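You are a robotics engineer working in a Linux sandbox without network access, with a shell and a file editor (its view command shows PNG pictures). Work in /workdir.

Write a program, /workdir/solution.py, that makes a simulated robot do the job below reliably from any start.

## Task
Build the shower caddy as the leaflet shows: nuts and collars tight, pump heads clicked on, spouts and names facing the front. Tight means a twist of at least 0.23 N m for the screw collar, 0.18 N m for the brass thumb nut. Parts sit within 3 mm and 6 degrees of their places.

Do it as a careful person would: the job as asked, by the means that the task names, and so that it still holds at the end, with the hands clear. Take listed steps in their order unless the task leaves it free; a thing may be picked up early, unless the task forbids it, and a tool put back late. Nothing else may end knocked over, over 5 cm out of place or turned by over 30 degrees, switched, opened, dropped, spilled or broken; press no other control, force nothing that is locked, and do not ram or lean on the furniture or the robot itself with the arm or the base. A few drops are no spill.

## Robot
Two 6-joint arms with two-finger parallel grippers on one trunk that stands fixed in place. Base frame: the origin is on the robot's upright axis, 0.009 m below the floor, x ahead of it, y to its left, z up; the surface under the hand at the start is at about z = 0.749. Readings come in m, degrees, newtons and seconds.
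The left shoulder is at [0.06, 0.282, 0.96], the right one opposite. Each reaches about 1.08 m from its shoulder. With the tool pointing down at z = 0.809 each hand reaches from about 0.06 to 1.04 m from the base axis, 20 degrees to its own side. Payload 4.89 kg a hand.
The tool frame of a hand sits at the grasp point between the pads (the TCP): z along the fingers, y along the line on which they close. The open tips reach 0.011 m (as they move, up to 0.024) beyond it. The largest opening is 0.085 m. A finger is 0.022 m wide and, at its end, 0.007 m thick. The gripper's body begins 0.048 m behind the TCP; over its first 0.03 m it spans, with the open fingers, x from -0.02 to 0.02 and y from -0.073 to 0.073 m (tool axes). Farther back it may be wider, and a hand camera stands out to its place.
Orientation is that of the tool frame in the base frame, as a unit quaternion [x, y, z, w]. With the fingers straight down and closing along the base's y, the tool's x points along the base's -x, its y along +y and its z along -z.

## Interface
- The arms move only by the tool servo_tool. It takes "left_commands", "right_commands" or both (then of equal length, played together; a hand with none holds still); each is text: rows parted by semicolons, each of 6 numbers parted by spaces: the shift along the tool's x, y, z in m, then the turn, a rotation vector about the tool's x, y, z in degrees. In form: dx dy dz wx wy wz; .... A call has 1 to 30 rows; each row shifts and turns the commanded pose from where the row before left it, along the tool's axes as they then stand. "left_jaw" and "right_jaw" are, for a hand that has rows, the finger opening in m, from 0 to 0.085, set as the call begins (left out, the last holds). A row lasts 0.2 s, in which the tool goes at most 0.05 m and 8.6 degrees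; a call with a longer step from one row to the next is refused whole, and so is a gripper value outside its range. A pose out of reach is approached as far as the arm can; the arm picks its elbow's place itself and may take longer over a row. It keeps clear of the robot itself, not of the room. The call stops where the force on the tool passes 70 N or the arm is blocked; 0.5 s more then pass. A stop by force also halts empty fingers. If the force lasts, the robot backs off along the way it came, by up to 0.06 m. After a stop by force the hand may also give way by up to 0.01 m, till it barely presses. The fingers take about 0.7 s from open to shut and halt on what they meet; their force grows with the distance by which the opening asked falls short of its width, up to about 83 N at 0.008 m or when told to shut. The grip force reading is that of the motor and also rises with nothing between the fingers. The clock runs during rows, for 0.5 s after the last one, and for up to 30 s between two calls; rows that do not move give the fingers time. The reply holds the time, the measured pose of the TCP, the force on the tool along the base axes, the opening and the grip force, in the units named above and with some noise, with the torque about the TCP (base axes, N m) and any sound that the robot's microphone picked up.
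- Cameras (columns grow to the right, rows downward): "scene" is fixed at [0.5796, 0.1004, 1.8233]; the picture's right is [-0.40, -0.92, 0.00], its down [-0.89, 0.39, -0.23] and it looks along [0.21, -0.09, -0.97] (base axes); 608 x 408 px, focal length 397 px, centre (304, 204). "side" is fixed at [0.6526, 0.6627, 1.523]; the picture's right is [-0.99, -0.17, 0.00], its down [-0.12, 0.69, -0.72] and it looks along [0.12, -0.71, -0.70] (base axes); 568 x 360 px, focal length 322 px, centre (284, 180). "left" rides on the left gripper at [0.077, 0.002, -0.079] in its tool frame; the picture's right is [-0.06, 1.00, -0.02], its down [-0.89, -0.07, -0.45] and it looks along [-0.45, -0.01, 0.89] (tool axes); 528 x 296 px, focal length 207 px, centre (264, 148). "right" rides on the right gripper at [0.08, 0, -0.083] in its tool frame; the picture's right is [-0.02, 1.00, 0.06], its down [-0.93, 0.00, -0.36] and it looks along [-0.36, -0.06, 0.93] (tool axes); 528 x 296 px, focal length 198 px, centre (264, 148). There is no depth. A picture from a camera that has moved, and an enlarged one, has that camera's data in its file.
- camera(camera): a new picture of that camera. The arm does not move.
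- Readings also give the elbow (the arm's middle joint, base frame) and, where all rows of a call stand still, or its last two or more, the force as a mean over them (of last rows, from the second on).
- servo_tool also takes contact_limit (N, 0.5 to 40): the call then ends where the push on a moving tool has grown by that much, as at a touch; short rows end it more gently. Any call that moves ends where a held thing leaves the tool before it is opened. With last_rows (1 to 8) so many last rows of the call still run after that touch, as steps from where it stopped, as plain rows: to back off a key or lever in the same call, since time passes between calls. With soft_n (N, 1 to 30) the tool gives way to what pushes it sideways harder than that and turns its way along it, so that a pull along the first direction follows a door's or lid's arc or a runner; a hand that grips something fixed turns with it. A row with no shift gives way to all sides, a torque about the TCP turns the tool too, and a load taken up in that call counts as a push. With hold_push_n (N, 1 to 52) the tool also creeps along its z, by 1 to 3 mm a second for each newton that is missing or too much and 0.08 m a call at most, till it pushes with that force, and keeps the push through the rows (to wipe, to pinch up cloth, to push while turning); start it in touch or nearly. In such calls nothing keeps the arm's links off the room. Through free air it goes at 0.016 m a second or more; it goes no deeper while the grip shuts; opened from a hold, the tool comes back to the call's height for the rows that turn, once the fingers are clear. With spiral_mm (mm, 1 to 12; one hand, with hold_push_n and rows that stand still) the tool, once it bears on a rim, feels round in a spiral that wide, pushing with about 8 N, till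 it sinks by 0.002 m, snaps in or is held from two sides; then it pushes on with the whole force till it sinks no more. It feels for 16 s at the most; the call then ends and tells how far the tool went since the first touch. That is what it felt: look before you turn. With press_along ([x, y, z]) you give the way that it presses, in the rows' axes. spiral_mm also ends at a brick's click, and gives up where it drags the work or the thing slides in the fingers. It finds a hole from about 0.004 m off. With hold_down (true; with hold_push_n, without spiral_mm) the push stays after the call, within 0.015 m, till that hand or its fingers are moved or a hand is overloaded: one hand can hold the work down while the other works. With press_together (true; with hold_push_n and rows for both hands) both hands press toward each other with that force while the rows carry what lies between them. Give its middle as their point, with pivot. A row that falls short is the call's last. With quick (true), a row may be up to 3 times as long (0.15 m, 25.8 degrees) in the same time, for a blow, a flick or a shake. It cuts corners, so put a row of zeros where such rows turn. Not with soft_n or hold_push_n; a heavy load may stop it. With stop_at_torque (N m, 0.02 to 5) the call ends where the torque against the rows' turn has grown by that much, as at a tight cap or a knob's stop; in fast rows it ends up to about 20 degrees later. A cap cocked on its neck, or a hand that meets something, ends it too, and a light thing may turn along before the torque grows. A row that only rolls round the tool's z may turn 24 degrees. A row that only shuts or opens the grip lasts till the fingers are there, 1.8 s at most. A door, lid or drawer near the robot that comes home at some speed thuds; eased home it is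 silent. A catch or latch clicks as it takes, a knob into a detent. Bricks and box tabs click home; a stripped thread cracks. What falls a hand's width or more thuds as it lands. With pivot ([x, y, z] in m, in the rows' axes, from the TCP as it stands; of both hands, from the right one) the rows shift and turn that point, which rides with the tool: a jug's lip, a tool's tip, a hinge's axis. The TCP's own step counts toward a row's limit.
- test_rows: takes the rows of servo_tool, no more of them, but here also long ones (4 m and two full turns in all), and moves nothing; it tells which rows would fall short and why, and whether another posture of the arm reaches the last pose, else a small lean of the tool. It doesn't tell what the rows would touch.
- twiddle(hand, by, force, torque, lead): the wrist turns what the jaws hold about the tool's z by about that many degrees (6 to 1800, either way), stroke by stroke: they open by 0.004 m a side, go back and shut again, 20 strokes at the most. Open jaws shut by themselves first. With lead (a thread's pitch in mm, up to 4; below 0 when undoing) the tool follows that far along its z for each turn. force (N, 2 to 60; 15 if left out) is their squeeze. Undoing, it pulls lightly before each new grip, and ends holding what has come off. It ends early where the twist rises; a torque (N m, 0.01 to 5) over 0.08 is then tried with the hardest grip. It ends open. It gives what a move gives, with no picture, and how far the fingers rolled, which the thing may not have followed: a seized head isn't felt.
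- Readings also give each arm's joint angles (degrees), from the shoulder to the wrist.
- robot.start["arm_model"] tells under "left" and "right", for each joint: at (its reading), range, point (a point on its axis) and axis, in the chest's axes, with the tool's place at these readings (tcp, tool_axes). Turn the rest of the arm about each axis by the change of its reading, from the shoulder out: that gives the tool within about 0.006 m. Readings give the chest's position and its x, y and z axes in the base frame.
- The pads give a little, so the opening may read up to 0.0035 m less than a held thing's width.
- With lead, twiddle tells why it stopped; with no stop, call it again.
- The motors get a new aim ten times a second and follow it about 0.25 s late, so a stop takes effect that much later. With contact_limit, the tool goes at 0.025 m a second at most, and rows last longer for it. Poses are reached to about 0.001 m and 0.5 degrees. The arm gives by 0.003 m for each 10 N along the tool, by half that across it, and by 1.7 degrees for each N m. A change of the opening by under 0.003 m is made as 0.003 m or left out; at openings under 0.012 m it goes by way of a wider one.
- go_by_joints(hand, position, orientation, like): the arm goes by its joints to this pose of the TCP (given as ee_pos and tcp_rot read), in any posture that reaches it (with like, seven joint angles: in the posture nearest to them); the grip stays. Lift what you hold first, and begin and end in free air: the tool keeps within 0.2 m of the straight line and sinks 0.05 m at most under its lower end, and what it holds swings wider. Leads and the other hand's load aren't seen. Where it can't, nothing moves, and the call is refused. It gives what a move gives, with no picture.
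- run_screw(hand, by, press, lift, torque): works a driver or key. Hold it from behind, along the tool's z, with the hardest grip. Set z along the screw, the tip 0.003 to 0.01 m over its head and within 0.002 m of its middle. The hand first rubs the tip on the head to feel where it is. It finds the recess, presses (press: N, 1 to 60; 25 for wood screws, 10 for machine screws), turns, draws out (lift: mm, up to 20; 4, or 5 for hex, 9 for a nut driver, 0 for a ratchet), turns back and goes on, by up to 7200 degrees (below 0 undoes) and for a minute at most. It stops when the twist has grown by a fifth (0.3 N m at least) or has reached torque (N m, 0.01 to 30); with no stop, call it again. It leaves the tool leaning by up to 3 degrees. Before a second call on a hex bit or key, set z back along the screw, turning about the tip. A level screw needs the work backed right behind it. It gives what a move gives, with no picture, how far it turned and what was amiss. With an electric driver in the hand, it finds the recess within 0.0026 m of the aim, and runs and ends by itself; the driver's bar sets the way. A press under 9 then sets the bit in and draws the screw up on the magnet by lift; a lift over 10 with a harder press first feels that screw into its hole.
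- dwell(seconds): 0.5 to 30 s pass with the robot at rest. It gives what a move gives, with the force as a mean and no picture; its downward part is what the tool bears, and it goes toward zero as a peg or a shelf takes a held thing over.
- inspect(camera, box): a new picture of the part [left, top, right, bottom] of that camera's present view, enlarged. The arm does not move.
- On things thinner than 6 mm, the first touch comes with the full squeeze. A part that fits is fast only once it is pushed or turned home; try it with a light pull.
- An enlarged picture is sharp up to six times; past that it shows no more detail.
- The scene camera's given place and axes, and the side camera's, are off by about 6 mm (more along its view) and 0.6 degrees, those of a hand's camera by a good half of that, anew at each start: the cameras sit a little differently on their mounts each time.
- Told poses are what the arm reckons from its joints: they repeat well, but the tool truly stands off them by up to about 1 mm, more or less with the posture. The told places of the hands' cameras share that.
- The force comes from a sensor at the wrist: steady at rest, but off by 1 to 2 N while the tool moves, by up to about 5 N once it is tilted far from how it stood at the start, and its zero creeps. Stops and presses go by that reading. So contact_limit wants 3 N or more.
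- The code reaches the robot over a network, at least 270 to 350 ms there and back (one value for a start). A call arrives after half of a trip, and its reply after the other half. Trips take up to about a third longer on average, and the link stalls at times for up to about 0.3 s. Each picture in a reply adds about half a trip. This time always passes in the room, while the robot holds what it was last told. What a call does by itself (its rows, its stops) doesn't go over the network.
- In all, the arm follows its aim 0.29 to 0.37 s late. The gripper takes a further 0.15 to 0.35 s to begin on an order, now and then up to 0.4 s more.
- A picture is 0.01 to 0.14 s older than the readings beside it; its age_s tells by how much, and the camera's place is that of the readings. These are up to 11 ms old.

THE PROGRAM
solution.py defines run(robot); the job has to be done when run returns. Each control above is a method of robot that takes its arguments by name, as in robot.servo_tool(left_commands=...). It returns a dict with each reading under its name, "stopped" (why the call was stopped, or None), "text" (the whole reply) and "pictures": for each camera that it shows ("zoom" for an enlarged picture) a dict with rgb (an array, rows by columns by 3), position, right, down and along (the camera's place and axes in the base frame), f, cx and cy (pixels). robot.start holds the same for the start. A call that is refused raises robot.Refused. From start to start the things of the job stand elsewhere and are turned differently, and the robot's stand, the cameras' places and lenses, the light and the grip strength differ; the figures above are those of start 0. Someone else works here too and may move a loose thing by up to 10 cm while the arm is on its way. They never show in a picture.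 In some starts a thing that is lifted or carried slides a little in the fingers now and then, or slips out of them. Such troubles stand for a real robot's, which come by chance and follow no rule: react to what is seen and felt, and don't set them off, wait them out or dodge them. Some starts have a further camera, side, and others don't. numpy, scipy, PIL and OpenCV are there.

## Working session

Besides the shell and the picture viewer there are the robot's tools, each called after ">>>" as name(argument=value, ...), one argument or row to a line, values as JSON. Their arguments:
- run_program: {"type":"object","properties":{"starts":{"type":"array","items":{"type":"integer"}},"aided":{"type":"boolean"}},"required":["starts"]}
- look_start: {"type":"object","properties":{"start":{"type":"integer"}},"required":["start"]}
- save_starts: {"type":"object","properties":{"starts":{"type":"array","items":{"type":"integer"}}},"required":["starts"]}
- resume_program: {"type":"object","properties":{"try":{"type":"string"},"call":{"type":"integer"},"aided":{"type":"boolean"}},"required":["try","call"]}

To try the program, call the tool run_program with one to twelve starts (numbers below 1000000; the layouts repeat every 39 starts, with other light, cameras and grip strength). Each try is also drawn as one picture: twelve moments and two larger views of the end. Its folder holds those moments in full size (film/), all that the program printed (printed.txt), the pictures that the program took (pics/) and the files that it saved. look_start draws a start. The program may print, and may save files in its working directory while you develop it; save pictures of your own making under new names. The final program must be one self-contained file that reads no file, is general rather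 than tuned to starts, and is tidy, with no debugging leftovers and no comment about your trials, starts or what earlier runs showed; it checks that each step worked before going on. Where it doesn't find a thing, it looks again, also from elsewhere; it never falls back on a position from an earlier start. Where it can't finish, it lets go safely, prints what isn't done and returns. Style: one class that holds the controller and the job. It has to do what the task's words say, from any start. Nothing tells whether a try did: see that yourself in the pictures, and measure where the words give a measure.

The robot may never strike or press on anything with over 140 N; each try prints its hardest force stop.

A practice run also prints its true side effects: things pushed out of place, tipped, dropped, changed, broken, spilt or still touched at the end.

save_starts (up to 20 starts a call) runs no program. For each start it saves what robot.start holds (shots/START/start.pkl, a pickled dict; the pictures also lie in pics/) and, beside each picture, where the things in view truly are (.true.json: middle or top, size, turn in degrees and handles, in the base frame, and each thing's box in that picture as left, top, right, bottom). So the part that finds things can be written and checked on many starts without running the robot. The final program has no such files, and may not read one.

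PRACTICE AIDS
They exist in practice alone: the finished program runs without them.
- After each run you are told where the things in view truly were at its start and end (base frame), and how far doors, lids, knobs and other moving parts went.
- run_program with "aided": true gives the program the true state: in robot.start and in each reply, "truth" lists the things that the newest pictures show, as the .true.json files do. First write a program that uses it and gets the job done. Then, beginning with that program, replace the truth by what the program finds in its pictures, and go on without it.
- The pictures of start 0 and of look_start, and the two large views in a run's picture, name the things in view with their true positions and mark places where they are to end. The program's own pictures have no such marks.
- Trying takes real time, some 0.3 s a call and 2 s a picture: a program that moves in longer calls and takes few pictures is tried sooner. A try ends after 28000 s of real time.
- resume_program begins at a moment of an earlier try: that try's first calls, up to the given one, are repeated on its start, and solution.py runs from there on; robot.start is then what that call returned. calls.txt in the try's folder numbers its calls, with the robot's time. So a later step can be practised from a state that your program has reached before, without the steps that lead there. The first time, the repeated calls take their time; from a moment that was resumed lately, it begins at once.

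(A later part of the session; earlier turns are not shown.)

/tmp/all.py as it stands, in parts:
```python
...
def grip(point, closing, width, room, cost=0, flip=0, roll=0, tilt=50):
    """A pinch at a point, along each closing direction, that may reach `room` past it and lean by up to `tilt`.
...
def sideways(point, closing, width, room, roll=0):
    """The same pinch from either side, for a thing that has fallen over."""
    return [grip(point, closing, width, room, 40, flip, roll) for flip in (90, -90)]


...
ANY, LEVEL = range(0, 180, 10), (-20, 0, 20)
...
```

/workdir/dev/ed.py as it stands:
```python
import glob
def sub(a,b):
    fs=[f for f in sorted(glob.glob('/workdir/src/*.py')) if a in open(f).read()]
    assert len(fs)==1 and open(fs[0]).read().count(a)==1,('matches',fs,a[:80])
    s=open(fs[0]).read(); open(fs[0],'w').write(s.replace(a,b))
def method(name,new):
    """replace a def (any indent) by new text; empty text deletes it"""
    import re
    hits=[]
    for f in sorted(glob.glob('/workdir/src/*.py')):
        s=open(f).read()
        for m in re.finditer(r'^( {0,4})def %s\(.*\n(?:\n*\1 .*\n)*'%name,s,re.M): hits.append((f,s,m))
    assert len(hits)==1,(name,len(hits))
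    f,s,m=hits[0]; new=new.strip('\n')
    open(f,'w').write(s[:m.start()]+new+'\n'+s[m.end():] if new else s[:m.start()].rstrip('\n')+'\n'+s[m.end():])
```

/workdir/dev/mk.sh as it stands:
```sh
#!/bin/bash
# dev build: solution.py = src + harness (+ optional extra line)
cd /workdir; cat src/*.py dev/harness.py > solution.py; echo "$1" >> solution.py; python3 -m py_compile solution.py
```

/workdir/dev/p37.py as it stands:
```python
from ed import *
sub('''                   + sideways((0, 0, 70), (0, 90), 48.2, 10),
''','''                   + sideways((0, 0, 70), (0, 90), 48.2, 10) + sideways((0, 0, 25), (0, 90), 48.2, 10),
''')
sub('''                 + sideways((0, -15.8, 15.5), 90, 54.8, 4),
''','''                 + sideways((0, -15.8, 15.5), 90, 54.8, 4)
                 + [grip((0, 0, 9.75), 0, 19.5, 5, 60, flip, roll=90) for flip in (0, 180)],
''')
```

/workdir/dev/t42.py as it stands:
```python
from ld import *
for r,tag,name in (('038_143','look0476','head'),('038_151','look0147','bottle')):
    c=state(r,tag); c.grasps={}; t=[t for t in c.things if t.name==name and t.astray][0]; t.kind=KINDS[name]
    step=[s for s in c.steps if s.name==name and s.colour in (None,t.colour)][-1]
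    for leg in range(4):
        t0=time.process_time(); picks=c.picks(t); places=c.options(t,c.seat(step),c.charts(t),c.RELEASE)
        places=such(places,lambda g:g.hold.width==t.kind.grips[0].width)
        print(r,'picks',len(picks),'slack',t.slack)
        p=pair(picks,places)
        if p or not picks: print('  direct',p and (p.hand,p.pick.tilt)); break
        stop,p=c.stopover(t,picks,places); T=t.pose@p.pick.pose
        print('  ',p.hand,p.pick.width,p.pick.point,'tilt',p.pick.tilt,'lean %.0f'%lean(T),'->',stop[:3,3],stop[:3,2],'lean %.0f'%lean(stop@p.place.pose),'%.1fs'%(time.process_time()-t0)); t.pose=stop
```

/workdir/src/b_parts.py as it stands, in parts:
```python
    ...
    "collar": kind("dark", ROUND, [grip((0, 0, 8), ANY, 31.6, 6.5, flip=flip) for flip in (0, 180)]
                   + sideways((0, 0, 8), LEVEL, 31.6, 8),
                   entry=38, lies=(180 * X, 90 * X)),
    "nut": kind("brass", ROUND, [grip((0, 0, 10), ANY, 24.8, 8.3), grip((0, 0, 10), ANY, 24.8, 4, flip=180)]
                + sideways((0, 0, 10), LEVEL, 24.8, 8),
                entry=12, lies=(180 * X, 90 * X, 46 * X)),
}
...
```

View /workdir/view/a.png

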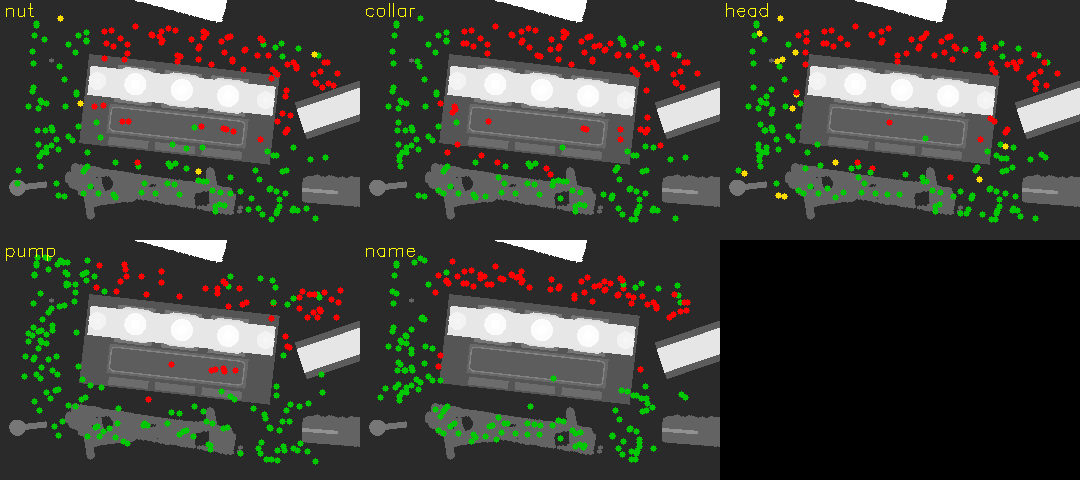

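```bash
cd /workdir/dev; cp src_038/*.py ../src/; python3 p37.py; cat > p41.py <<'E'
from ed import *
sub('''                 + [grip((0, 0, 9.75), 0, 19.5, 5, 60, flip, roll=90) for flip in (0, 180)],
''','''                 + [grip((0, y, 9.75), 0, 19.5, 3, 60 + y, flip, roll=90) for y in (0, 7) for flip in (0, 180)],
''')
sub('''                   + sideways((0, 0, 8), LEVEL, 31.6, 8),
''','''                   + sideways((0, 0, 8), LEVEL, 31.6, 8) + sideways((0, 0, 7.8), 0, 15.6, 2, roll=90),
''')
sub('''                + sideways((0, 0, 10), LEVEL, 24.8, 8),
''','''                + sideways((0, 0, 10), LEVEL, 24.8, 8) + sideways((0, 0, 7.5), 0, 15, 2, roll=90),
''')
E
python3 p41.py; python3 t42.py; python3 mc.py 038_143 look0476 nut,collar,head 200
```

```text
038_143 picks 6 slack 14
   left 19.635586657154658 [0.   7.05 9.82] tilt 40 lean 42 -> [654.69  -0.55 758.07] [-0.5   0.87  0.  ] lean 40 4.2s
038_143 picks 218 slack 14
   left 55.18103327241411 [  0.   -15.91  15.61] tilt 40 lean 50 -> [651.91  -0.   746.39] [0. 0. 1.] lean 40 3.9s
038_143 picks 252 slack 14
  direct ('right', np.int64(-5))
038_151 picks 12 slack 14
   left 45.48686705817688 [ 0.    0.   23.59] tilt 40 lean 41 -> [724.92 177.9  759.49] [-0.5   0.87  0.  ] lean 40 1.6s
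038_151 picks 138 slack 14
  direct ('left', np.int64(-40))
nut no pick 0.39 {0: '0.31', 1: '0.38', 2: '0.50', 3: '0.38'} no drag either 0.39 cpu max 0.0
collar no pick 0.35 {0: '0.35', 1: '0.34', 2: '0.35'} no drag either 0.35 cpu max 0.0
head no pick 0.41 {0: '0.33', 1: '0.51', 2: '0.40', 3: '0.37', 4: '0.44'} no drag either 0.41 cpu max 0.0
```

```bash
cd /workdir/dev; ./mk.sh "
def run(robot):
    late = robot.start['time_s'] > 1000
    c = resumed(robot, *(('038_143', 'look0476') if late else ('038_151', 'look0147'))); c.steps = c.steps[:14 if late else 4]
    c.persist(c.install); c.persist(c.withdraw); print([s.name for s in c.left_to_do()])
"
```

```text
(no output)
```

>>> resume_program(
  try="038_start143",
  call=476,
)

```text
start 143: the program ran to its end; ended at 1327 s after 94 calls; force stops 0; side effects: none; picture: runs/045_start143/film.png
truly, at the start (base frame, m): caddy base middle [0.841, -0.042, 0.812], turned -97.0 degrees; green caddy bottle middle [0.774, 0.447, 0.808], turned 105.0 degrees; dip tube pump middle [0.835, -0.256, 0.827], turned 97.0 degrees; green name plate middle [0.718, -0.258, 0.766], turned -94.0 degrees; orange caddy bottle middle [1.021, 0.404, 0.808], turned -143.0 degrees; dip tube pump middle [0.852, -0.309, 0.827], turned 26.0 degrees; orange name plate middle [0.712, -0.341, 0.766], turned 86.0 degrees; pink caddy bottle middle [0.878, 0.157, 0.808], turned 0.0 degrees; dip tube pump middle [0.869, -0.362, 0.827], turned -25.0 degrees; pink name plate middle [0.706, -0.425, 0.766], turned -94.0 degrees; lock plate middle [0.713, -0.002, 0.762], turned -99.0 degrees; white drip tray middle [0.632, -0.103, 0.755], turned -89.0 degrees; screw collar middle [0.617, -0.335, 0.754], turned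 -68.0 degrees; pump head middle [0.725, 0.186, 0.756], turned 7.0 degrees; screw collar middle [0.875, 0.312, 0.754], turned -58.0 degrees; pump head middle [0.732, 0.264, 0.756], turned -106.0 degrees
truly, at the end (base frame, m): caddy base middle [0.841, -0.041, 0.812], turned -97.0 degrees; green caddy bottle middle [0.877, 0.025, 0.815], turned 84.0 degrees; dip tube pump middle [0.877, 0.025, 0.843], turned 122.0 degrees; green name plate middle [0.718, -0.258, 0.766], turned -94.0 degrees; orange caddy bottle middle [0.869, -0.045, 0.815], turned 172.0 degrees; dip tube pump middle [0.869, -0.045, 0.843], turned 58.0 degrees; orange name plate middle [0.712, -0.341, 0.766], turned 86.0 degrees; pink caddy bottle middle [0.86, -0.115, 0.815], turned -9.0 degrees; dip tube pump middle [0.86, -0.115, 0.843], turned 6.0 degrees; pink name plate middle [0.706, -0.425, 0.766], turned -94.0 degrees; lock plate middle [0.869, -0.044, 0.856], turned -97.0 degrees; white drip tray middle [0.815, -0.038, 0.762], turned -97.0 degrees; screw collar middle [0.86, -0.115, 0.876], turned 50.0 degrees; pump head middle [0.725, 0.186, 0.756], turned 7.0 degrees; screw collar middle [0.877, 0.025, 0.876], turned 21.0 degrees; pump head middle [0.861, 0.027, 0.913], turned -96.0 degrees
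Mishap: the head was not gripped: it is not between the fingers
[]
```

>>> resume_program(
  try="038_start151",
  call=147,
)

```text
start 151: the program ran to its end; ended at 367 s after 39 calls; force stops 0; side effects: none; picture: runs/046_start151/film.png
truly, at the start (base frame, m): caddy base middle [0.871, -0.043, 0.797], turned -94.0 degrees; green caddy bottle middle [0.948, 0.231, 0.794], turned 82.0 degrees; dip tube pump middle [0.832, -0.347, 0.812], turned -113.0 degrees; green name plate middle [0.728, -0.373, 0.755], turned 84.0 degrees; orange caddy bottle middle [0.86, 0.182, 0.794], turned -150.0 degrees; dip tube pump middle [0.817, -0.397, 0.812], turned 172.0 degrees; orange name plate middle [0.738, -0.295, 0.755], turned -97.0 degrees; pink caddy bottle middle [1.051, 0.265, 0.794], turned 51.0 degrees; dip tube pump middle [0.803, -0.447, 0.812], turned 84.0 degrees; pink name plate middle [0.747, -0.218, 0.755], turned -97.0 degrees; lock plate middle [0.716, -0.029, 0.752], turned 71.0 degrees; white drip tray middle [0.636, -0.045, 0.745], turned -98.0 degrees; screw collar middle [0.625, -0.254, 0.743], turned -104.0 degrees; pump head middle [0.735, 0.162, 0.745], turned -9.0 degrees; screw collar middle [0.654, 0.186, 0.743], turned -100.0 degrees; pump head middle [0.84, 0.313, 0.745], turned -147.0 degrees
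truly, at the end (base frame, m): caddy base middle [0.836, -0.04, 0.797], turned -104.0 degrees; green caddy bottle middle [0.877, 0.018, 0.801], turned 77.0 degrees; dip tube pump middle [0.832, -0.347, 0.812], turned -113.0 degrees; green name plate middle [0.728, -0.373, 0.755], turned 84.0 degrees; orange caddy bottle middle [0.861, -0.046, 0.801], turned 166.0 degrees; dip tube pump middle [0.817, -0.397, 0.812], turned 172.0 degrees; orange name plate middle [0.738, -0.295, 0.755], turned -97.0 degrees; pink caddy bottle middle [0.846, -0.11, 0.801], turned -14.0 degrees; dip tube pump middle [0.803, -0.447, 0.812], turned 84.0 degrees; pink name plate middle [0.747, -0.218, 0.755], turned -97.0 degrees; lock plate middle [0.716, -0.029, 0.752], turned 71.0 degrees; white drip tray middle [0.812, -0.034, 0.751], turned -104.0 degrees; screw collar middle [0.625, -0.254, 0.743], turned -104.0 degrees; pump head middle [0.737, 0.159, 0.745], turned -9.0 degrees; screw collar middle [0.654, 0.186, 0.743], turned -100.0 degrees; pump head middle [0.84, 0.313, 0.745], turned -147.0 degrees
[]
```

```bash
cd /workdir/dev; cut -c1-170 ../runs/045_start143/log.txt | head -14;  cut -c1-150 ../runs/045_start143/log.txt | grep -E 'EXAM|HOVER|STOP|grip|!!!'
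```

```text
1123.0 #0 == STEP head None [-70.  28. 162.] real 1 cpu 0
1123.0 #0 STOP [654.7  -0.5 758.1] h-60.0 t90.0
1123.0 #0 HOVER head dark [857.2 110.8 755.6] h-14.8 t81.3 left tilt 40 closing 180 180 at [0.  7.  9.8] cost 116
1133.1 #1   . l 24 left_=0.0336 [760.1 153.1 834.5] F [-0.1 -0.6 -2.5] T -0.17 0.16 -0.06 gap 33.5 0 e67 s70
1135.8 #3   . l 5 [855.  127.1 819.4] F [-1.4 -0.9 -2.1] T -0.11 0.0 0.04 gap 33.5 0 e36 s72
1135.8 #4 fit head dark 0.77 [856.7 111.5 755.6] h-12.2 t82.0 moved [-0.4  0.6  0.5] [-2.2 -0.2  0.7] [4, 2]
1138.6 #5   . l 4 [854.7 128.2 796.6] F [-1.  -0.6 -1.4] T -0.08 0.03 0.02 gap 33.5 0 e39 s71
1140.7 #6   . l 5 conta=6 [854.5 128.3 777.6] F [-0.6 -1.3 -1.4] T -0.01 0.04 -0.05 gap 33.5 0 e40 s71
1140.7 #6 feel False [ 0.1 -0.4  0.9]
1142.7 #7   . l 1 left_=0.0101 [854.5 128.3 777.6] F [-0.7 -1.1 -1.5] T -0.06 0.03 -0.02 gap 19.9 44 e40 s71
1146.5 #8   . l 14 [662.3  15.8 789.7] F [-1.4 -0.1 -1.3] T -0.06 -0.03 0.01 gap 19.9 44 e59 s36
1146.5 #9 grip head 0.70 foot [-0.   0.4  0. ] [-0.  -0.2  0. ]
1148.4 #10   . l 1 [662.6  14.8 783.3] F [-1.7  0.  -1.5] T -0.08 -0.03 0.04 gap 19.9 45 e59 s36
1150.3 #11   . l 3 conta=3 [662.9  14.9 779.8] F [-2.   0.3 -0.1] T -0.09 -0.09 0.07 gap 19.9 44 e59 s36 stopped in row 3 (left hand): the force on the tool changed by as
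1123.0 #0 STOP [654.7  -0.5 758.1] h-60.0 t90.0
1123.0 #0 HOVER head dark [857.2 110.8 755.6] h-14.8 t81.3 left tilt 40 closing 180 180 at [0.  7.  9.8] cost 116
1146.5 #9 grip head 0.70 foot [-0.   0.4  0. ] [-0.  -0.2  0. ]
1153.6 #13 STOP [651.9  -0.  746.4] h-90.0 t0.0
1153.6 #13 HOVER head dark [654.7  -0.5 758.1] h-60.0 t90.0 left tilt 40 closing 90 90 at [  0.  -15.9  15.6] cost 41
1174.3 #20 !!! take RuntimeError('the head was not gripped: it is not between the fingers')
1237.1 #58 EXAM head [652.4  -5.2 756.7] h-67.4 t84.4 -> head 0.74 [652.   -5.4 757.2] h-67.0 t84.6 [58, 56]
1237.1 #58 STOP [651.9 -12.  746.4] h-90.0 t0.0
1237.1 #58 HOVER head dark [652.   -5.4 757.2] h-67.0 t84.6 left tilt -40 closing 90 90 at [  0.  -15.9  15.6] cost 69
1274.2 #68 grip head 0.85 foot [ 0.   0.3 -0.3] [ 0.1 -0.2 -0.1]
1281.3 #72 HOVER head dark [747.4 259.4 745.9] h-105.6 t0.0 left tilt -15 closing 168.75 168.75 at [ 0.   0.  12.1] cost 8
1303.8 #83 grip head 0.74 foot [ 0.3  0.  -0. ] [ 0.2 -0.3  0.7]
```

```bash
cd /workdir/dev; cut -c1-170 ../runs/045_start143/log.txt | sed -n 15,30p
```

```text
1150.3 #11 feel True [ 0.2 -0.1  1.1]
1152.0 #12   . l 1 left_=0.0289 [662.9  14.9 779.8] F [-1.6  0.5 -0.7] T -0.1 -0.07 0.06 gap 28.9 0 e59 s36
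1153.6 #13   . l 3 [662.9  15.1 820.3] F [-1.  -1.3 -1.1] T 0.06 0.03 -0.12 gap 28.9 0 e58 s37
1153.6 #13 STOP [651.9  -0.  746.4] h-90.0 t0.0
1153.6 #13 HOVER head dark [654.7  -0.5 758.1] h-60.0 t90.0 left tilt 40 closing 90 90 at [  0.  -15.9  15.6] cost 41
1164.8 #14   . l 27 left_=0.0692 [573.8 -13.  809.1] F [ 0.  -0.6 -0.9] T -0.03 0.03 0.03 gap 69.0 0 e119 s-30
1167.2 #16   . l 4 [625.3  18.2 808.3] F [ 0.2 -1.6 -0.8] T 0.07 0.05 0.07 gap 69.0 0 e115 s-35
1167.2 #17 fit head dark 0.52 [651.4  -0.4 757.4] h-67.3 t86.1 moved [-3.2  1.1 -1.3] [ 5.6 -2.2 -2.8] [17, 15]
1170.4 #18   . l 4 [623.1  18.2 787.5] F [-0.3 -0.3 -0.4] T -0.01 0.02 0.05 gap 69.0 0 e115 s-41
1172.5 #19   . l 5 conta=6 [623.1  19.3 768.7] F [ 0.8 -0.9  0.9] T -0.04 0.09 0.04 gap 69.0 0 e114 s-41
1172.5 #19 feel False [0.1 0.4 0.7]
1174.3 #20   . l 1 left_=0.0438 [624.1  19.8 771.5] F [2.8 1.1 6.1] T -0.04 -0.1 0.05 gap 44.5 2 e114 s-41
1174.3 #20 !!! take RuntimeError('the head was not gripped: it is not between the fingers')
1176.6 #21   . l 1 left_=0.0535 [624.   19.9 771.5] F [-0.3 -1.  -1. ] T 0.02 -0.02 0.05 gap 53.0 0 e114 s-41
1178.4 #22   . l 3 [622.9  18.8 797.9] F [-0.1 -1.6 -1.3] T 0.06 0.01 0.07 gap 53.0 0 e115 s-41
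1183.9 #23   . l 22 left_=0.085 right=0.085 [ 658.9  169.2 1081.2] F [-2.1 -1.9 -0.3] T 0.27 -0.29 -0.05 gap 85.0 0 e67 s10
```

```bash
cd /workdir; awk 'length>120 {print FILENAME":"FNR": "$0}' src/*.py; cat src/*.py > /tmp/all.py; python3 -m pyflakes /tmp/all.py 2>&1 | head; python3 - <<'E'
import re,collections
s=open('/tmp/all.py').read(); n=collections.Counter(re.findall(r'\w+',s))
print([d for d in re.findall(r'def (\w+)',s) if n[d]<2],[d for d in set(re.findall(r'\b[A-Z_]{3,}\b',s)) if n[d]<2])
E
```

```text
src/a_geometry.py:208:                       + block(14, 20, -120, -83, x=-43) + block(14, 14, -112, -81, x=82) + block(18, 7, -125, -100, x=55))
src/c_vision.py:236:         pose = place(np.r_[adjust(sightings, place, (*sigmas, 0.01 if len(views) > 1 else 0.003), spreads)[:6], 0])[0][0]
src/e_look.py:204:             poses = frame(middle) @ about(Z, heading(pose) + np.arange(-9, 10, 1.5)) @ about(X, roll) @ frame(-thing.middle)
src/e_look.py:400:         ground = np.dstack([np.moveaxis(np.indices(MAP_SIZE), 0, -1) * CELL + MAP_CORNER, np.full(MAP_SIZE, self.table)])
src/e_look.py:491:         items = [(view, i, seen_edges(view, thing.shape, thing.pose, view.blockers + self.screens(thing, thing.pose), 6))
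src/e_look.py:505:             return [(view.tool if i is None else poses[i] @ grow, view.told @ fixes[view.camera]) for view, i, _ in items]
src/e_look.py:544:             self.recount(views, [thing for thing in self.things if thing.seat and self.exposed(views[0], thing, thing.pose, 0.5)])
src/e_look.py:551:             clear, _ = refine(views, thing, thing.pose, (2, 2, 0.3, 0.1, 0.1, 2), others=self.screens(thing, thing.pose))
src/f_move.py:219:         self.strength = self.reading[f"{hand}_gripper_force"] / np.clip(self.gap(hand) - asked if asked > 0 else 8, 3, 8)
src/g_job.py:15:         return distance(self.new_thing("caddy").shape, apply(inverse(poses) @ thing.pose, skin(thing.shape, 40))).min(-1)
src/g_job.py:42:         """Plans that bring the base to a pose: for both hands at its posts or, to turn it round, for one at its middle."""
src/g_job.py:81:         if self.lead_both(ways(straight(above, moved(base.pose, 52 * Z)) + straight(moved(base.pose, 52 * Z), base.pose, 4)),
src/g_job.py:195:         step = max((step for step in left if step.name == left[0].name), key=lambda step: bool(self.seated(step)) or any(
python3.13: No module named pyflakes
['__init__'] ['MORPH_ELLIPSE', 'BORDER_REPLICATE', 'INTER_LINEAR', 'INTER_AREA', 'INTER_CUBIC', 'TCP', 'MORPH_OPEN', 'TM_CCORR', 'INTER_NEAREST']
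```

```bash
cd /workdir; cat src/a_geometry.py src/c_vision.py
```

```text
"""Builds the shower caddy: tray, bottles, lock plate, nuts, pumps, collars, heads, name plates.

Every part has a small solid model. Parts are found by colour and outline and measured by fitting
the model's edges to the hand cameras' pictures. Grips and paths are planned over a height map.
Lengths are in mm and angles in degrees; a pose is a 4x4 matrix in the robot's base frame.
"""
import itertools
from types import SimpleNamespace as Record

import cv2
import numpy as np
from scipy import ndimage
from scipy.spatial.transform import Rotation

X, Y, Z = np.eye(3)
HANDS = {"left": 1, "right": -1}


# ---------------------------------------------------------------- poses

def frame(shift=(0, 0, 0), turn=(0, 0, 0)):
    """The pose, or stack of poses, with this origin and rotation vector."""
    shift, turn = np.broadcast_arrays(np.asarray(shift, float), np.asarray(turn, float))
    pose = np.zeros(shift.shape[:-1] + (4, 4))
    axes = Rotation.from_rotvec(np.radians(turn).reshape(-1, 3)).as_matrix()
    pose[..., :3, :3] = axes.reshape(shift.shape[:-1] + (3, 3))
    pose[..., :3, 3] = shift
    pose[..., 3, 3] = 1
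    return pose


def about(axis, angle):
    return frame(turn=np.multiply.outer(angle, axis))


def moved(pose, shift=(0, 0, 0), turn=(0, 0, 0), pivot=None):
    """The pose turned about the pivot (its own origin by default) and shifted, in base axes."""
    pivot = pose[..., :3, 3] if pivot is None else np.asarray(pivot)
    return frame(pivot + shift, turn) @ frame(-pivot) @ pose


def apply(pose, points):
    """Points given in the pose's frame, in the outer frame."""
    if np.ndim(points) == 1:
        return pose[..., :3, :3] @ points + pose[..., :3, 3]
    return points @ np.swapaxes(pose[..., :3, :3], -1, -2) + pose[..., None, :3, 3]


def turn_between(a, b):
    """The rotation vector, in base axes, that turns pose a like pose b."""
    return np.degrees(Rotation.from_matrix(b[..., :3, :3] @ np.swapaxes(a[..., :3, :3], -1, -2)).as_rotvec())


def heading(pose):
    return np.degrees(np.arctan2(pose[..., 1, 0] - pose[..., 0, 1], pose[..., 0, 0] + pose[..., 1, 1]))


def lean(tool):
    return np.degrees(np.arccos(np.clip(-tool[..., 2, 2], -1, 1)))


def wrap(angle):
    return (angle + 180) % 360 - 180


def length(vectors):
    return np.linalg.norm(vectors, axis=-1)


def unit(vectors):
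    return vectors / np.maximum(length(vectors), 1e-9)[..., None]


inverse = np.linalg.inv


# ---------------------------------------------------------------- solid models

def turned(profile, x=0, y=0, a=0, b=0, sign=1):
    """Slices of a body that stands out by each (height, radius) from a 2a by 2b rectangle.

    The sign is 1 for a solid, -1 for a hole from above and -2 for a hole from below.
    """
    return [(x, y, a, b, z0, z1, r0, r1, sign) for (z0, r0), (z1, r1) in zip(profile, profile[1:]) if z1 > z0]


def block(a, b, z0, z1, x=0, y=0, r=0, sign=1):
    return turned([(z0, r), (z1, r)], x, y, a - r, b - r, sign)


def hollow(a, b, z0, z1, x=0, y=0, r=0):
    """A pocket that is open at the top; from height 0 it goes right through."""
    return block(a, b, z0, z1, x, y, r, -1)


def bore(r, z0, z1, x=0):
    return hollow(r, r, z0, z1, x, 0, r)


def distance(shape, points):
    """The signed distance of points from a shape."""
    x, y, a, b, z0, z1, r0, r1, sign = shape.astype(np.float32).T
    px, py, pz = np.moveaxis(points.astype(np.float32)[..., None], -2, 0)
    dx, dy = abs(px - x) - a, abs(py - y) - b
    flat = np.sqrt(np.maximum(dx, 0) ** 2 + np.maximum(dy, 0) ** 2) + np.minimum(np.maximum(dx, dy), 0)
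    side = flat - r0 - (r1 - r0) * np.clip((pz - z0) / (z1 - z0), 0, 1)
    low, high = z0 - 99 * ((sign < 0) & (z0 <= 0)), z1 + 999 * (sign == -1)
    gap = np.maximum(side, np.maximum(low.astype(np.float32) - pz, pz - high.astype(np.float32)))
    return np.maximum(gap[..., sign > 0].min(-1), -gap[..., sign < 0].min(-1, initial=999))


def ring(x, y, a, b, z, r, corner=9):
    """The closed outline of a slice at one height."""
    angles = np.radians(np.add.outer([0, 90, 180, 270], np.linspace(0, 90, corner if r else 1))).ravel()
    signs = np.repeat([(1, 1), (-1, 1), (-1, -1), (1, -1)], len(angles) // 4, axis=0)
    points = np.c_[signs * (a, b) + (x, y) + r * np.c_[np.cos(angles), np.sin(angles)], np.full(len(angles), z)]
    return np.vstack([points, points[:1]])


def trace(line, step):
    """Evenly spaced points of a polyline, each followed by the line's direction there."""
    run = np.r_[0, np.cumsum(length(np.diff(line, axis=0)))]
    count = int(round(run[-1] / step))
    at = (np.arange(count) + 0.5) * run[-1] / max(count, 1)
    piece = np.searchsorted(run, at) - 1
    along = unit(line[piece + 1] - line[piece])
    return np.c_[line[piece] + along * (at - run[piece])[:, None], along]


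def hulls(shape):
    """The corner points of each convex piece of a shape."""
    return [np.vstack([ring(x, y, a, b, z0, r0, 5), ring(x, y, a, b, z1, r1, 5)])
            for x, y, a, b, z0, z1, r0, r1, sign in shape if sign > 0]


def skin(shape, step):
    """Points over the sides of a shape."""
    rings = [ring(x, y, a, b, z0 + t * (z1 - z0), r0 + t * (r1 - r0), 3)
             for x, y, a, b, z0, z1, r0, r1, sign in shape if sign > 0
             for t in np.linspace(0, 1, 1 + int(np.ceil((z1 - z0) / step / 1.5)))]
    points = np.vstack(rings + [trace(line, step)[:, :3] for line in rings])
    return points[np.unique(np.round(points / (step / 3)), axis=0, return_index=True)[1]]


def edges(shape, eye, step):
    """Points and directions along the creases of a shape and its contours as seen from the eye."""
    lines, below, above = [], {}, {}
    for x, y, a, b, z0, z1, r0, r1, sign in shape:
        below[x, y, a, b, z1, r1] = above[x, y, a, b, z0, r0] = np.degrees(np.arctan2(r1 - r0, z1 - z0))
        for cx, cy in sorted({(x + i * a, y + j * b) for i in (1, -1) for j in (1, -1)}):
            toward = np.arctan2(eye[1] - cy, eye[0] - cx)
            graze = (r0 + (r1 - r0) * (eye[2] - z0) / (z1 - z0)) / max(np.hypot(eye[0] - cx, eye[1] - cy), 1e-6)
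            if r0 == r1 == 0:
                lines.append(np.array([(cx, cy, z0), (cx, cy, z1)]))
            elif sign > 0 and abs(graze) < 1:
                for angle in (toward + np.arccos(graze), toward - np.arccos(graze)):
                    c, s = np.cos(angle), np.sin(angle)
                    if c * (cx - x) >= 0 and s * (cy - y) >= 0:
                        lines.append(np.array([(cx + r0 * c, cy + r0 * s, z0), (cx + r1 * c, cy + r1 * s, z1)]))
    found = [trace(line, step) for line in lines]
    for rim in {**below, **above}:
        points = trace(ring(*rim, corner=17), step)
        if abs(below.get(rim, 90) - above.get(rim, -90)) < 35:
            rays = eye - points[:, :3]
            outward = (rays * np.cross(points[:, 3:], Z)).sum(1)
            lower, upper = (outward * np.cos(slant) - rays[:, 2] * np.sin(slant)
                            for slant in np.radians([below.get(rim, 90), above.get(rim, -90)]))
            points = points[lower * upper < 0]
        found.append(points)
    found = np.vstack(found)
    return found[abs(distance(shape, found[:, :3])) < 0.1]


def hidden(shape, points, eye):
    """Which of the points the shape hides from the eye."""
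    rays = unit(eye - points)
    x, y, a, b, z0, z1, r0, r1, _ = shape.T
    r = np.maximum(r0, r1)
    box = np.array([np.min([x - a - r, y - b - r, z0], axis=1), np.max([x + a + r, y + b + r, z1], axis=1)])
    crossing = (box[:, None] - points) / np.where(abs(rays) < 1e-9, 1e-9, rays)
    gone = np.maximum(crossing.min(0).max(1), 0.6)
    end = np.minimum(crossing.max(0).min(1), length(eye - points) - 5)
    blocked = np.zeros(len(points), bool)
    for _ in range(40):
        live = np.flatnonzero(~blocked & (gone < end))
        if not len(live):
            break
        gap = distance(shape, points[live] + gone[live, None] * rays[live])
        blocked[live] = gap < -0.12
        gone[live] += np.maximum(gap, 0) + 0.4 + 0.02 * gone[live]
    return blocked


def tip(opening):
    """How far the fingertips reach beyond the TCP at this opening."""
    return np.sqrt(57 ** 2 - (opening / 2 - 5.5) ** 2) - 32.4


def finger_shape(opening):
    end, inner = tip(opening), opening / 2
    steps = [(11, 0, 7.5, 0, 37.5), (9, 7.5, 13, 6.5, 38), (14, 0, 20, 38, 43), (19, 0, 33, 43, 48 + end)]
    return np.array([piece for side in (1, -1) for a, y0, y1, near, far in steps
                     for piece in block(a, (y1 - y0) / 2, end - far, end - near, y=side * (inner + (y0 + y1) / 2))])


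CAMERA = np.array([80, 0, -80])
HAND_SHAPE = np.array(block(20, 71, -100, -48) + block(38, 38, -300, -72, r=38)
                      + block(14, 20, -120, -83, x=-43) + block(14, 14, -112, -81, x=82) + block(18, 7, -125, -100, x=55))


# ---------------------------------------------------------------- pictures

def camera_pose(picture):
    axes = np.array([picture["right"], picture["down"], picture["along"]]).T
    return frame(1000 * np.asarray(picture["position"]), np.degrees(Rotation.from_matrix(axes).as_rotvec()))


def new_view(camera, picture):
    """A picture with its camera data, its log colours and the direction of its edges at every pixel."""
    light = cv2.GaussianBlur((picture["rgb"].astype(np.float32) / 255) ** 2.2, (0, 0), 0.7)
    gx, gy = (cv2.Sobel(perceived(light), -1, i, 1 - i, scale=1 / 8) for i in (1, 0))
    xx, xy, yy = (cv2.GaussianBlur(g.sum(2), (0, 0), 0.8) for g in (gx * gx, gx * gy, gy * gy))
    noise = float(np.percentile((xx + yy)[::3, ::3], 30)) + 0.05
    r, g, b = np.moveaxis(np.log(255 * light ** (1 / 2.2) + 4), -1, 0)
    told = camera_pose(picture)
    return Record(camera=camera, light=light, tone=np.dstack([r - b, g - (r + b) / 2, (r + g + b) / 3]),
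                  grain=np.dstack([xx - yy, 2 * xy]) / (xx + yy + 4 * noise)[..., None], noise=noise ** 0.5,
                  told=told, pose=told, f=picture["f"], centre=np.array([picture["cx"], picture["cy"]]) - 0.5,
                  size=np.array(light.shape[1::-1]), tool=None, blockers=[], masks={}, heed=None)


def perceived(light):
    return 255 * (np.maximum(light, 0) + 0.001) ** 0.25


def shade(view, colour):
    """The pixels of a colour. Tones are redness and greenness relative to grey, brightness relative to the table."""
    if colour not in view.masks:
        red, green, bright = np.moveaxis(view.tone, -1, 0)
        redder, greener = red - view.wood[0], green - view.wood[1]
        grey = (red > 0.58 * view.blue[0]) & (red < 0.19) & (abs(green) < 0.085)
        blue = (abs(red - view.blue[0] - 0.02) < 0.13) & (abs(green - view.blue[1]) < 0.06)
        orange = (redder > 0.1) & (green < 0.38 * red - 0.17)
        view.masks = {name: mask.astype(np.uint8) for name, mask in {
            "table": blue & (abs(bright + 0.1) < 0.6),
            "light": grey & (bright > -0.15),
            "dark": (grey & (bright < 0.05)) | ((red < 0) & (abs(green) < 0.09) & (bright < -0.7)),
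            "green": (green > 0.11) & (green > 0.55 * red),
            "pink": (green < -0.06) & (red > 0) & (redder < 0.08),
            "orange": orange,
            "brass": orange | ((red > 0.2) & (greener > 0.035 - 0.13 * abs(redder)) & (green < 0.7 * red)),
            "wood": (red > 0.13) & (abs(redder) < 0.45) & (abs(greener - 0.2 * redder) < 0.12),
        }.items()}
    return view.masks[colour]


def commonest(tones, guess):
    """The middle of the cluster of tones that lies nearest to a guess."""
    for spread in (0.3, 0.2, 0.1):
        guess = np.median([guess, *tones[length((tones - guess) * (1.3, 2)) < spread]], axis=0)
    return guess


def heeding(view, heed):
    """A view in which the edges count only by this share at each pixel."""
    heed = np.float32(0.1 + 0.9 * heed)
    return Record(**dict(vars(view), grain=view.grain * heed[..., None],
                         heed=heed if view.heed is None else heed * view.heed))


def focused(view, thing, pose):
    """A near view of a name plate with those edges played down that do not border on its colour."""
    size = thing.radius / pixel_size(view, pose[:3, 3])
    if thing.name != "name" or size < 55 or shade(view, thing.colour).sum() < 0.04 * size ** 2:
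        return view
    return heeding(view, cv2.dilate(shade(view, thing.colour), np.ones((7, 7))))


def project(view, points, pose=None):
    pose = view.pose if pose is None else pose
    local = (points - pose[:3, 3]) @ pose[:3, :3]
    return view.centre + view.f * local[..., :2] / np.maximum(local[..., 2:], 5)


def sight(view, pixel, through, normal=Z):
    """Where a pixel's ray meets the plane through a point."""
    ray = view.pose[:3, :3] @ np.r_[(pixel - view.centre) / view.f, 1]
    return view.pose[:3, 3] + ray * ((through - view.pose[:3, 3]) @ normal) / (ray @ normal)


def pixel_size(view, point):
    return max((point - view.pose[:3, 3]) @ view.pose[:3, 2], 60) / view.f


def within(view, pixels, margin=2):
    return np.all((pixels >= margin) & (pixels <= view.size - 1 - margin), axis=-1)


def sample(image, pixels, mode=cv2.INTER_LINEAR):
    grid = np.asarray(pixels, np.float32).reshape(len(pixels), -1, 2)
    values = cv2.remap(image, grid, None, mode, borderMode=cv2.BORDER_REPLICATE)
    return values.reshape(pixels.shape[:-1] + image.shape[2:])


def fill(canvas, outlines, value):
    """Paints the convex hull of each set of pixels."""
    for pixels in outlines:
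        corners = np.round(16 * np.clip(pixels, -9000, 9000)).astype(np.int32)
        cv2.fillConvexPoly(canvas, cv2.convexHull(corners), value, shift=4)
    return canvas


def seen_edges(view, shape, pose, others=(), spacing=4):
    """The edges of a shape, in its own frame, that neither it nor the other (shape, pose) pairs hide."""
    eye = view.pose[:3, 3]
    middle = apply(pose, Z * shape[:, 5].max() / 2)
    found = edges(shape, apply(inverse(pose), eye), max(spacing * pixel_size(view, middle), 0.4))
    found = found[within(view, project(view, apply(pose, found[:, :3])))]
    for body, place in [(shape, pose), *others]:
        back = inverse(place)
        found = found[~hidden(body, apply(back @ pose, found[:, :3]), apply(back, eye))]
    return found


def edge_pixels(view, found, pose, camera=None):
    """Where edge points fall in a view, and their normals there."""
    pixels = project(view, apply(pose, found[:, :3]), camera)
    along = unit(project(view, apply(pose, found[:, :3] + 0.1 * found[:, 3:]), camera) - pixels)
    return pixels, along[..., ::-1] * (-1, 1)


def doubled(normals):
    return np.stack([normals[..., 0] ** 2 - normals[..., 1] ** 2, 2 * normals[..., 0] * normals[..., 1]], axis=-1)


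def support(view, found, poses):
    """From 0 to 1, for one pose or each of several: how well the picture shows these edges."""
    if len(found) < 12:
        return 0.0
    pixels, normals = edge_pixels(view, found, poses)
    return ((sample(view.grain, pixels) * doubled(normals)).sum(-1) * within(view, pixels)).mean(-1)


def nearest_edges(view, pixels, normals, spread):
    """How far along its normal the picture's edge lies from each pixel, and how clear that edge is."""
    offsets = np.arange(-2.5 * spread - 1, 2.5 * spread + 1.01, 0.25)
    lines = pixels[:, None] + offsets[:, None] * normals[:, None]
    beside = (normals[:, ::-1] * (-1.5, 1.5))[:, None]
    profile = sum(sample(view.light, lines + k * beside, cv2.INTER_CUBIC) for k in (-1, 0, 1)) / 3
    slope, contrast = (length(ndimage.gaussian_filter1d(p, 2, axis=1, order=1))
                       for p in (profile, 4 * perceived(profile) / view.noise))
    if view.heed is not None:
        contrast *= sample(view.heed, lines) ** 2
    peaks = (slope == ndimage.maximum_filter1d(slope, 15, axis=1)) & (contrast > 1.5)
    score = (peaks * contrast ** 0.7 * np.exp(-0.5 * (offsets / spread) ** 2))[:, 1:-1]
    best, rows = score.argmax(1) + 1, np.arange(len(pixels))
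    before, peak, after = (slope[rows, best + k] for k in (-1, 0, 1))
    between = np.clip(0.5 * (before - after) / np.minimum(before - 2 * peak + after, -1e-12), -1, 1)
    return offsets[best] + 0.25 * between, score.any(1) * np.minimum(contrast[rows, best] / 6, 1)


def adjust(sightings, place, sigmas, spreads):
    """Fits parameters with these prior sigmas to the (view, edges) sightings.

    place(x) gives, for each sighting, the pose of its edges and the pose of its camera.
    """
    sigmas = np.asarray(sigmas, float)
    x = np.zeros(len(sigmas))

    def pixels_at(values):
        return np.vstack([project(view, apply(pose, found[:, :3]), camera)
                          for (view, found), (pose, camera) in zip(sightings, place(values * sigmas))])

    start = pixels_at(x)
    motion = np.stack([100 * (pixels_at(step) - start) for step in 0.01 * np.eye(len(x))], axis=-1)
    for spread in spreads:
        misses, normals, weights = [], [], []
        for (view, found), (pose, camera) in zip(sightings, place(x * sigmas)):
            pixels, across = edge_pixels(view, found, pose, camera)
            miss, clear = nearest_edges(view, pixels, across, spread)
            misses.append(miss)
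            normals.append(across)
            weights.append(clear * min(1, 40 / len(clear)))
        misses, weights = np.concatenate(misses), np.concatenate(weights)
        slopes = (motion * np.vstack(normals)[..., None]).sum(1)
        step = np.zeros(len(x))
        for _ in range(6):
            trust = weights / (1 + ((misses - slopes @ step) / (0.5 * spread)) ** 2) / spread ** 2
            step = np.linalg.solve((slopes.T * trust) @ slopes + np.eye(len(x)), slopes.T @ (trust * misses) - x)
        x += step
    return x * sigmas


def silhouette(view, thing, pose):
    return [project(view, apply(pose, hull)) for hull in thing.hulls]


def sweep(view, thing, poses, reach, normal=Z, others=()):
    """Slides the thing, in each of the poses, over the picture. Returns the best score and pose."""
    view, size = focused(view, thing, poses[0]), pixel_size(view, apply(poses[0], thing.middle))
    cell = max(1.0, np.clip(reach / 8, thing.radius / 120, thing.radius / 20) / size)
    colour = shade(view, thing.colour).astype(np.float32) - shade(view, "table")
    evidence = cv2.resize(np.dstack([view.grain * max(1, 0.6 * cell), colour]).astype(np.float32), None,
                          fx=1 / cell, fy=1 / cell, interpolation=cv2.INTER_AREA)
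    span = int(reach / size / cell) + 1
    evidence = np.pad(cv2.GaussianBlur(evidence, (0, 0), 0.7), ((span, span + 2), (span, span + 2), (0, 0)))
    best = (-1.0, poses[0])
    for pose in poses:
        found = seen_edges(view, thing.shape, pose, others, 2 * cell)
        if len(found) < 12:
            continue
        pixels, normals = edge_pixels(view, found, pose)
        cells = ((pixels + 0.5) / cell).astype(int)
        low, high = cells.min(0), cells.max(0) + 1
        lines = np.zeros((*(high - low)[::-1], 2), np.float32)
        np.add.at(lines, tuple((cells - low).T[::-1]), doubled(normals) / len(cells))
        area = fill(np.zeros(lines.shape[:2], np.float32),
                    [(outline + 0.5) / cell - 0.5 - low for outline in silhouette(view, thing, pose)], 1)
        area *= fill(np.zeros_like(area), [(pixels + 0.5) / cell - 0.5 - low], 1)
        template = np.dstack([lines, 0.5 * area / max(area.sum(), 1)]).astype(np.float32)
        window = evidence[low[1]:high[1] + 2 * span, low[0]:high[0] + 2 * span]
        _, score, _, where = cv2.minMaxLoc(cv2.matchTemplate(window, template, cv2.TM_CCORR))
        if score > best[0]:
            anchor = apply(pose, found[:, :3].mean(0))
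            there = sight(view, project(view, anchor) + (np.array(where) - span) * cell, anchor, normal)
            best = (score, moved(pose, there - anchor))
    return best


def refine(views, thing, pose, sigmas, axes=np.eye(3), pivot=None, others=()):
    """Fits the thing's edges to the views, free by sigmas along and about the axes. Returns support and pose."""
    pivot = apply(pose, thing.middle) if pivot is None else pivot
    views = [focused(view, thing, pose) for view in views]
    for spreads in ((4, 3, 2, 2), (1.5, 1, 1, 0.7)):
        sightings = [(view, seen_edges(view, thing.shape, pose, [*view.blockers, *others])) for view in views]
        sightings = [(view, found) for view, found in sightings if len(found) >= 12]
        if not sightings:
            return 0.0, pose

        def place(x, start=pose, count=len(sightings)):
            grown = frame(thing.middle) @ np.diag([1 + x[6]] * 3 + [1]) @ frame(-thing.middle)
            return [(moved(start, axes @ x[:3], axes @ x[3:6], pivot) @ grown, None)] * count

        pose = place(np.r_[adjust(sightings, place, (*sigmas, 0.01 if len(views) > 1 else 0.003), spreads)[:6], 0])[0][0]
    return np.average([support(view, found, pose) for view, found in sightings],
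                      weights=[len(found) for _, found in sightings]), pose


def weakest(views, thing, pose, others):
    """The support of the thing's edges in that direction in which they have the least."""
    shown, expected = np.zeros((2, 2)), np.eye(2)
    for view in views:
        pixels, normals = edge_pixels(view, seen_edges(view, thing.shape, pose, [*view.blockers, *others]), pose)
        if len(pixels):
            shown += normals.T * (sample(view.grain, pixels) * doubled(normals)).sum(1) @ normals
            expected += normals.T @ normals
    return np.linalg.eigvals(inverse(expected) @ shown).real.min()


def coverage(view, thing, pose, others):
    """The share of what a view shows of a thing that has its colour."""
    area = fill(np.zeros(view.size[::-1], np.uint8), silhouette(view, thing, pose), 1)
    pixels = np.argwhere(area)[::area.sum() // 600 + 1, ::-1]
    depth = min(pixel_size(view, corner) for corner in apply(pose, (thing.corners[::7] + thing.middle) / 2))
    points = depth * np.c_[pixels - view.centre, np.full(len(pixels), view.f)]
    shown = np.ones(len(pixels), bool)
    for shape, place in [*view.blockers, *others]:
        back = inverse(place) @ view.pose
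        shown &= ~hidden(shape, apply(back, points), back[:3, 3])
    return shade(view, thing.colour)[tuple(pixels[shown].T[::-1])].sum() / max(shown.sum(), 0.4 * len(shown), 1)


def pad_edges(opening):
    """The clearest edges of the two finger pads, in the tool's frame."""
    lines = [((11, 1.6, -35), (11, 1.6, -5)), ((11, 6.65, -35), (11, 6.65, -5)), ((11, 2, -37.5), (11, 6.5, -37.5)),
             ((-11, 0, -30), (-11, 0, -5)), ((-7, 0, 0), (7, 0, 0))]
    return np.vstack([trace((np.array(line) + (0, opening / 2, tip(opening))) * (1, side, 1), 1)
                      for line in lines for side in (1, -1)])
```

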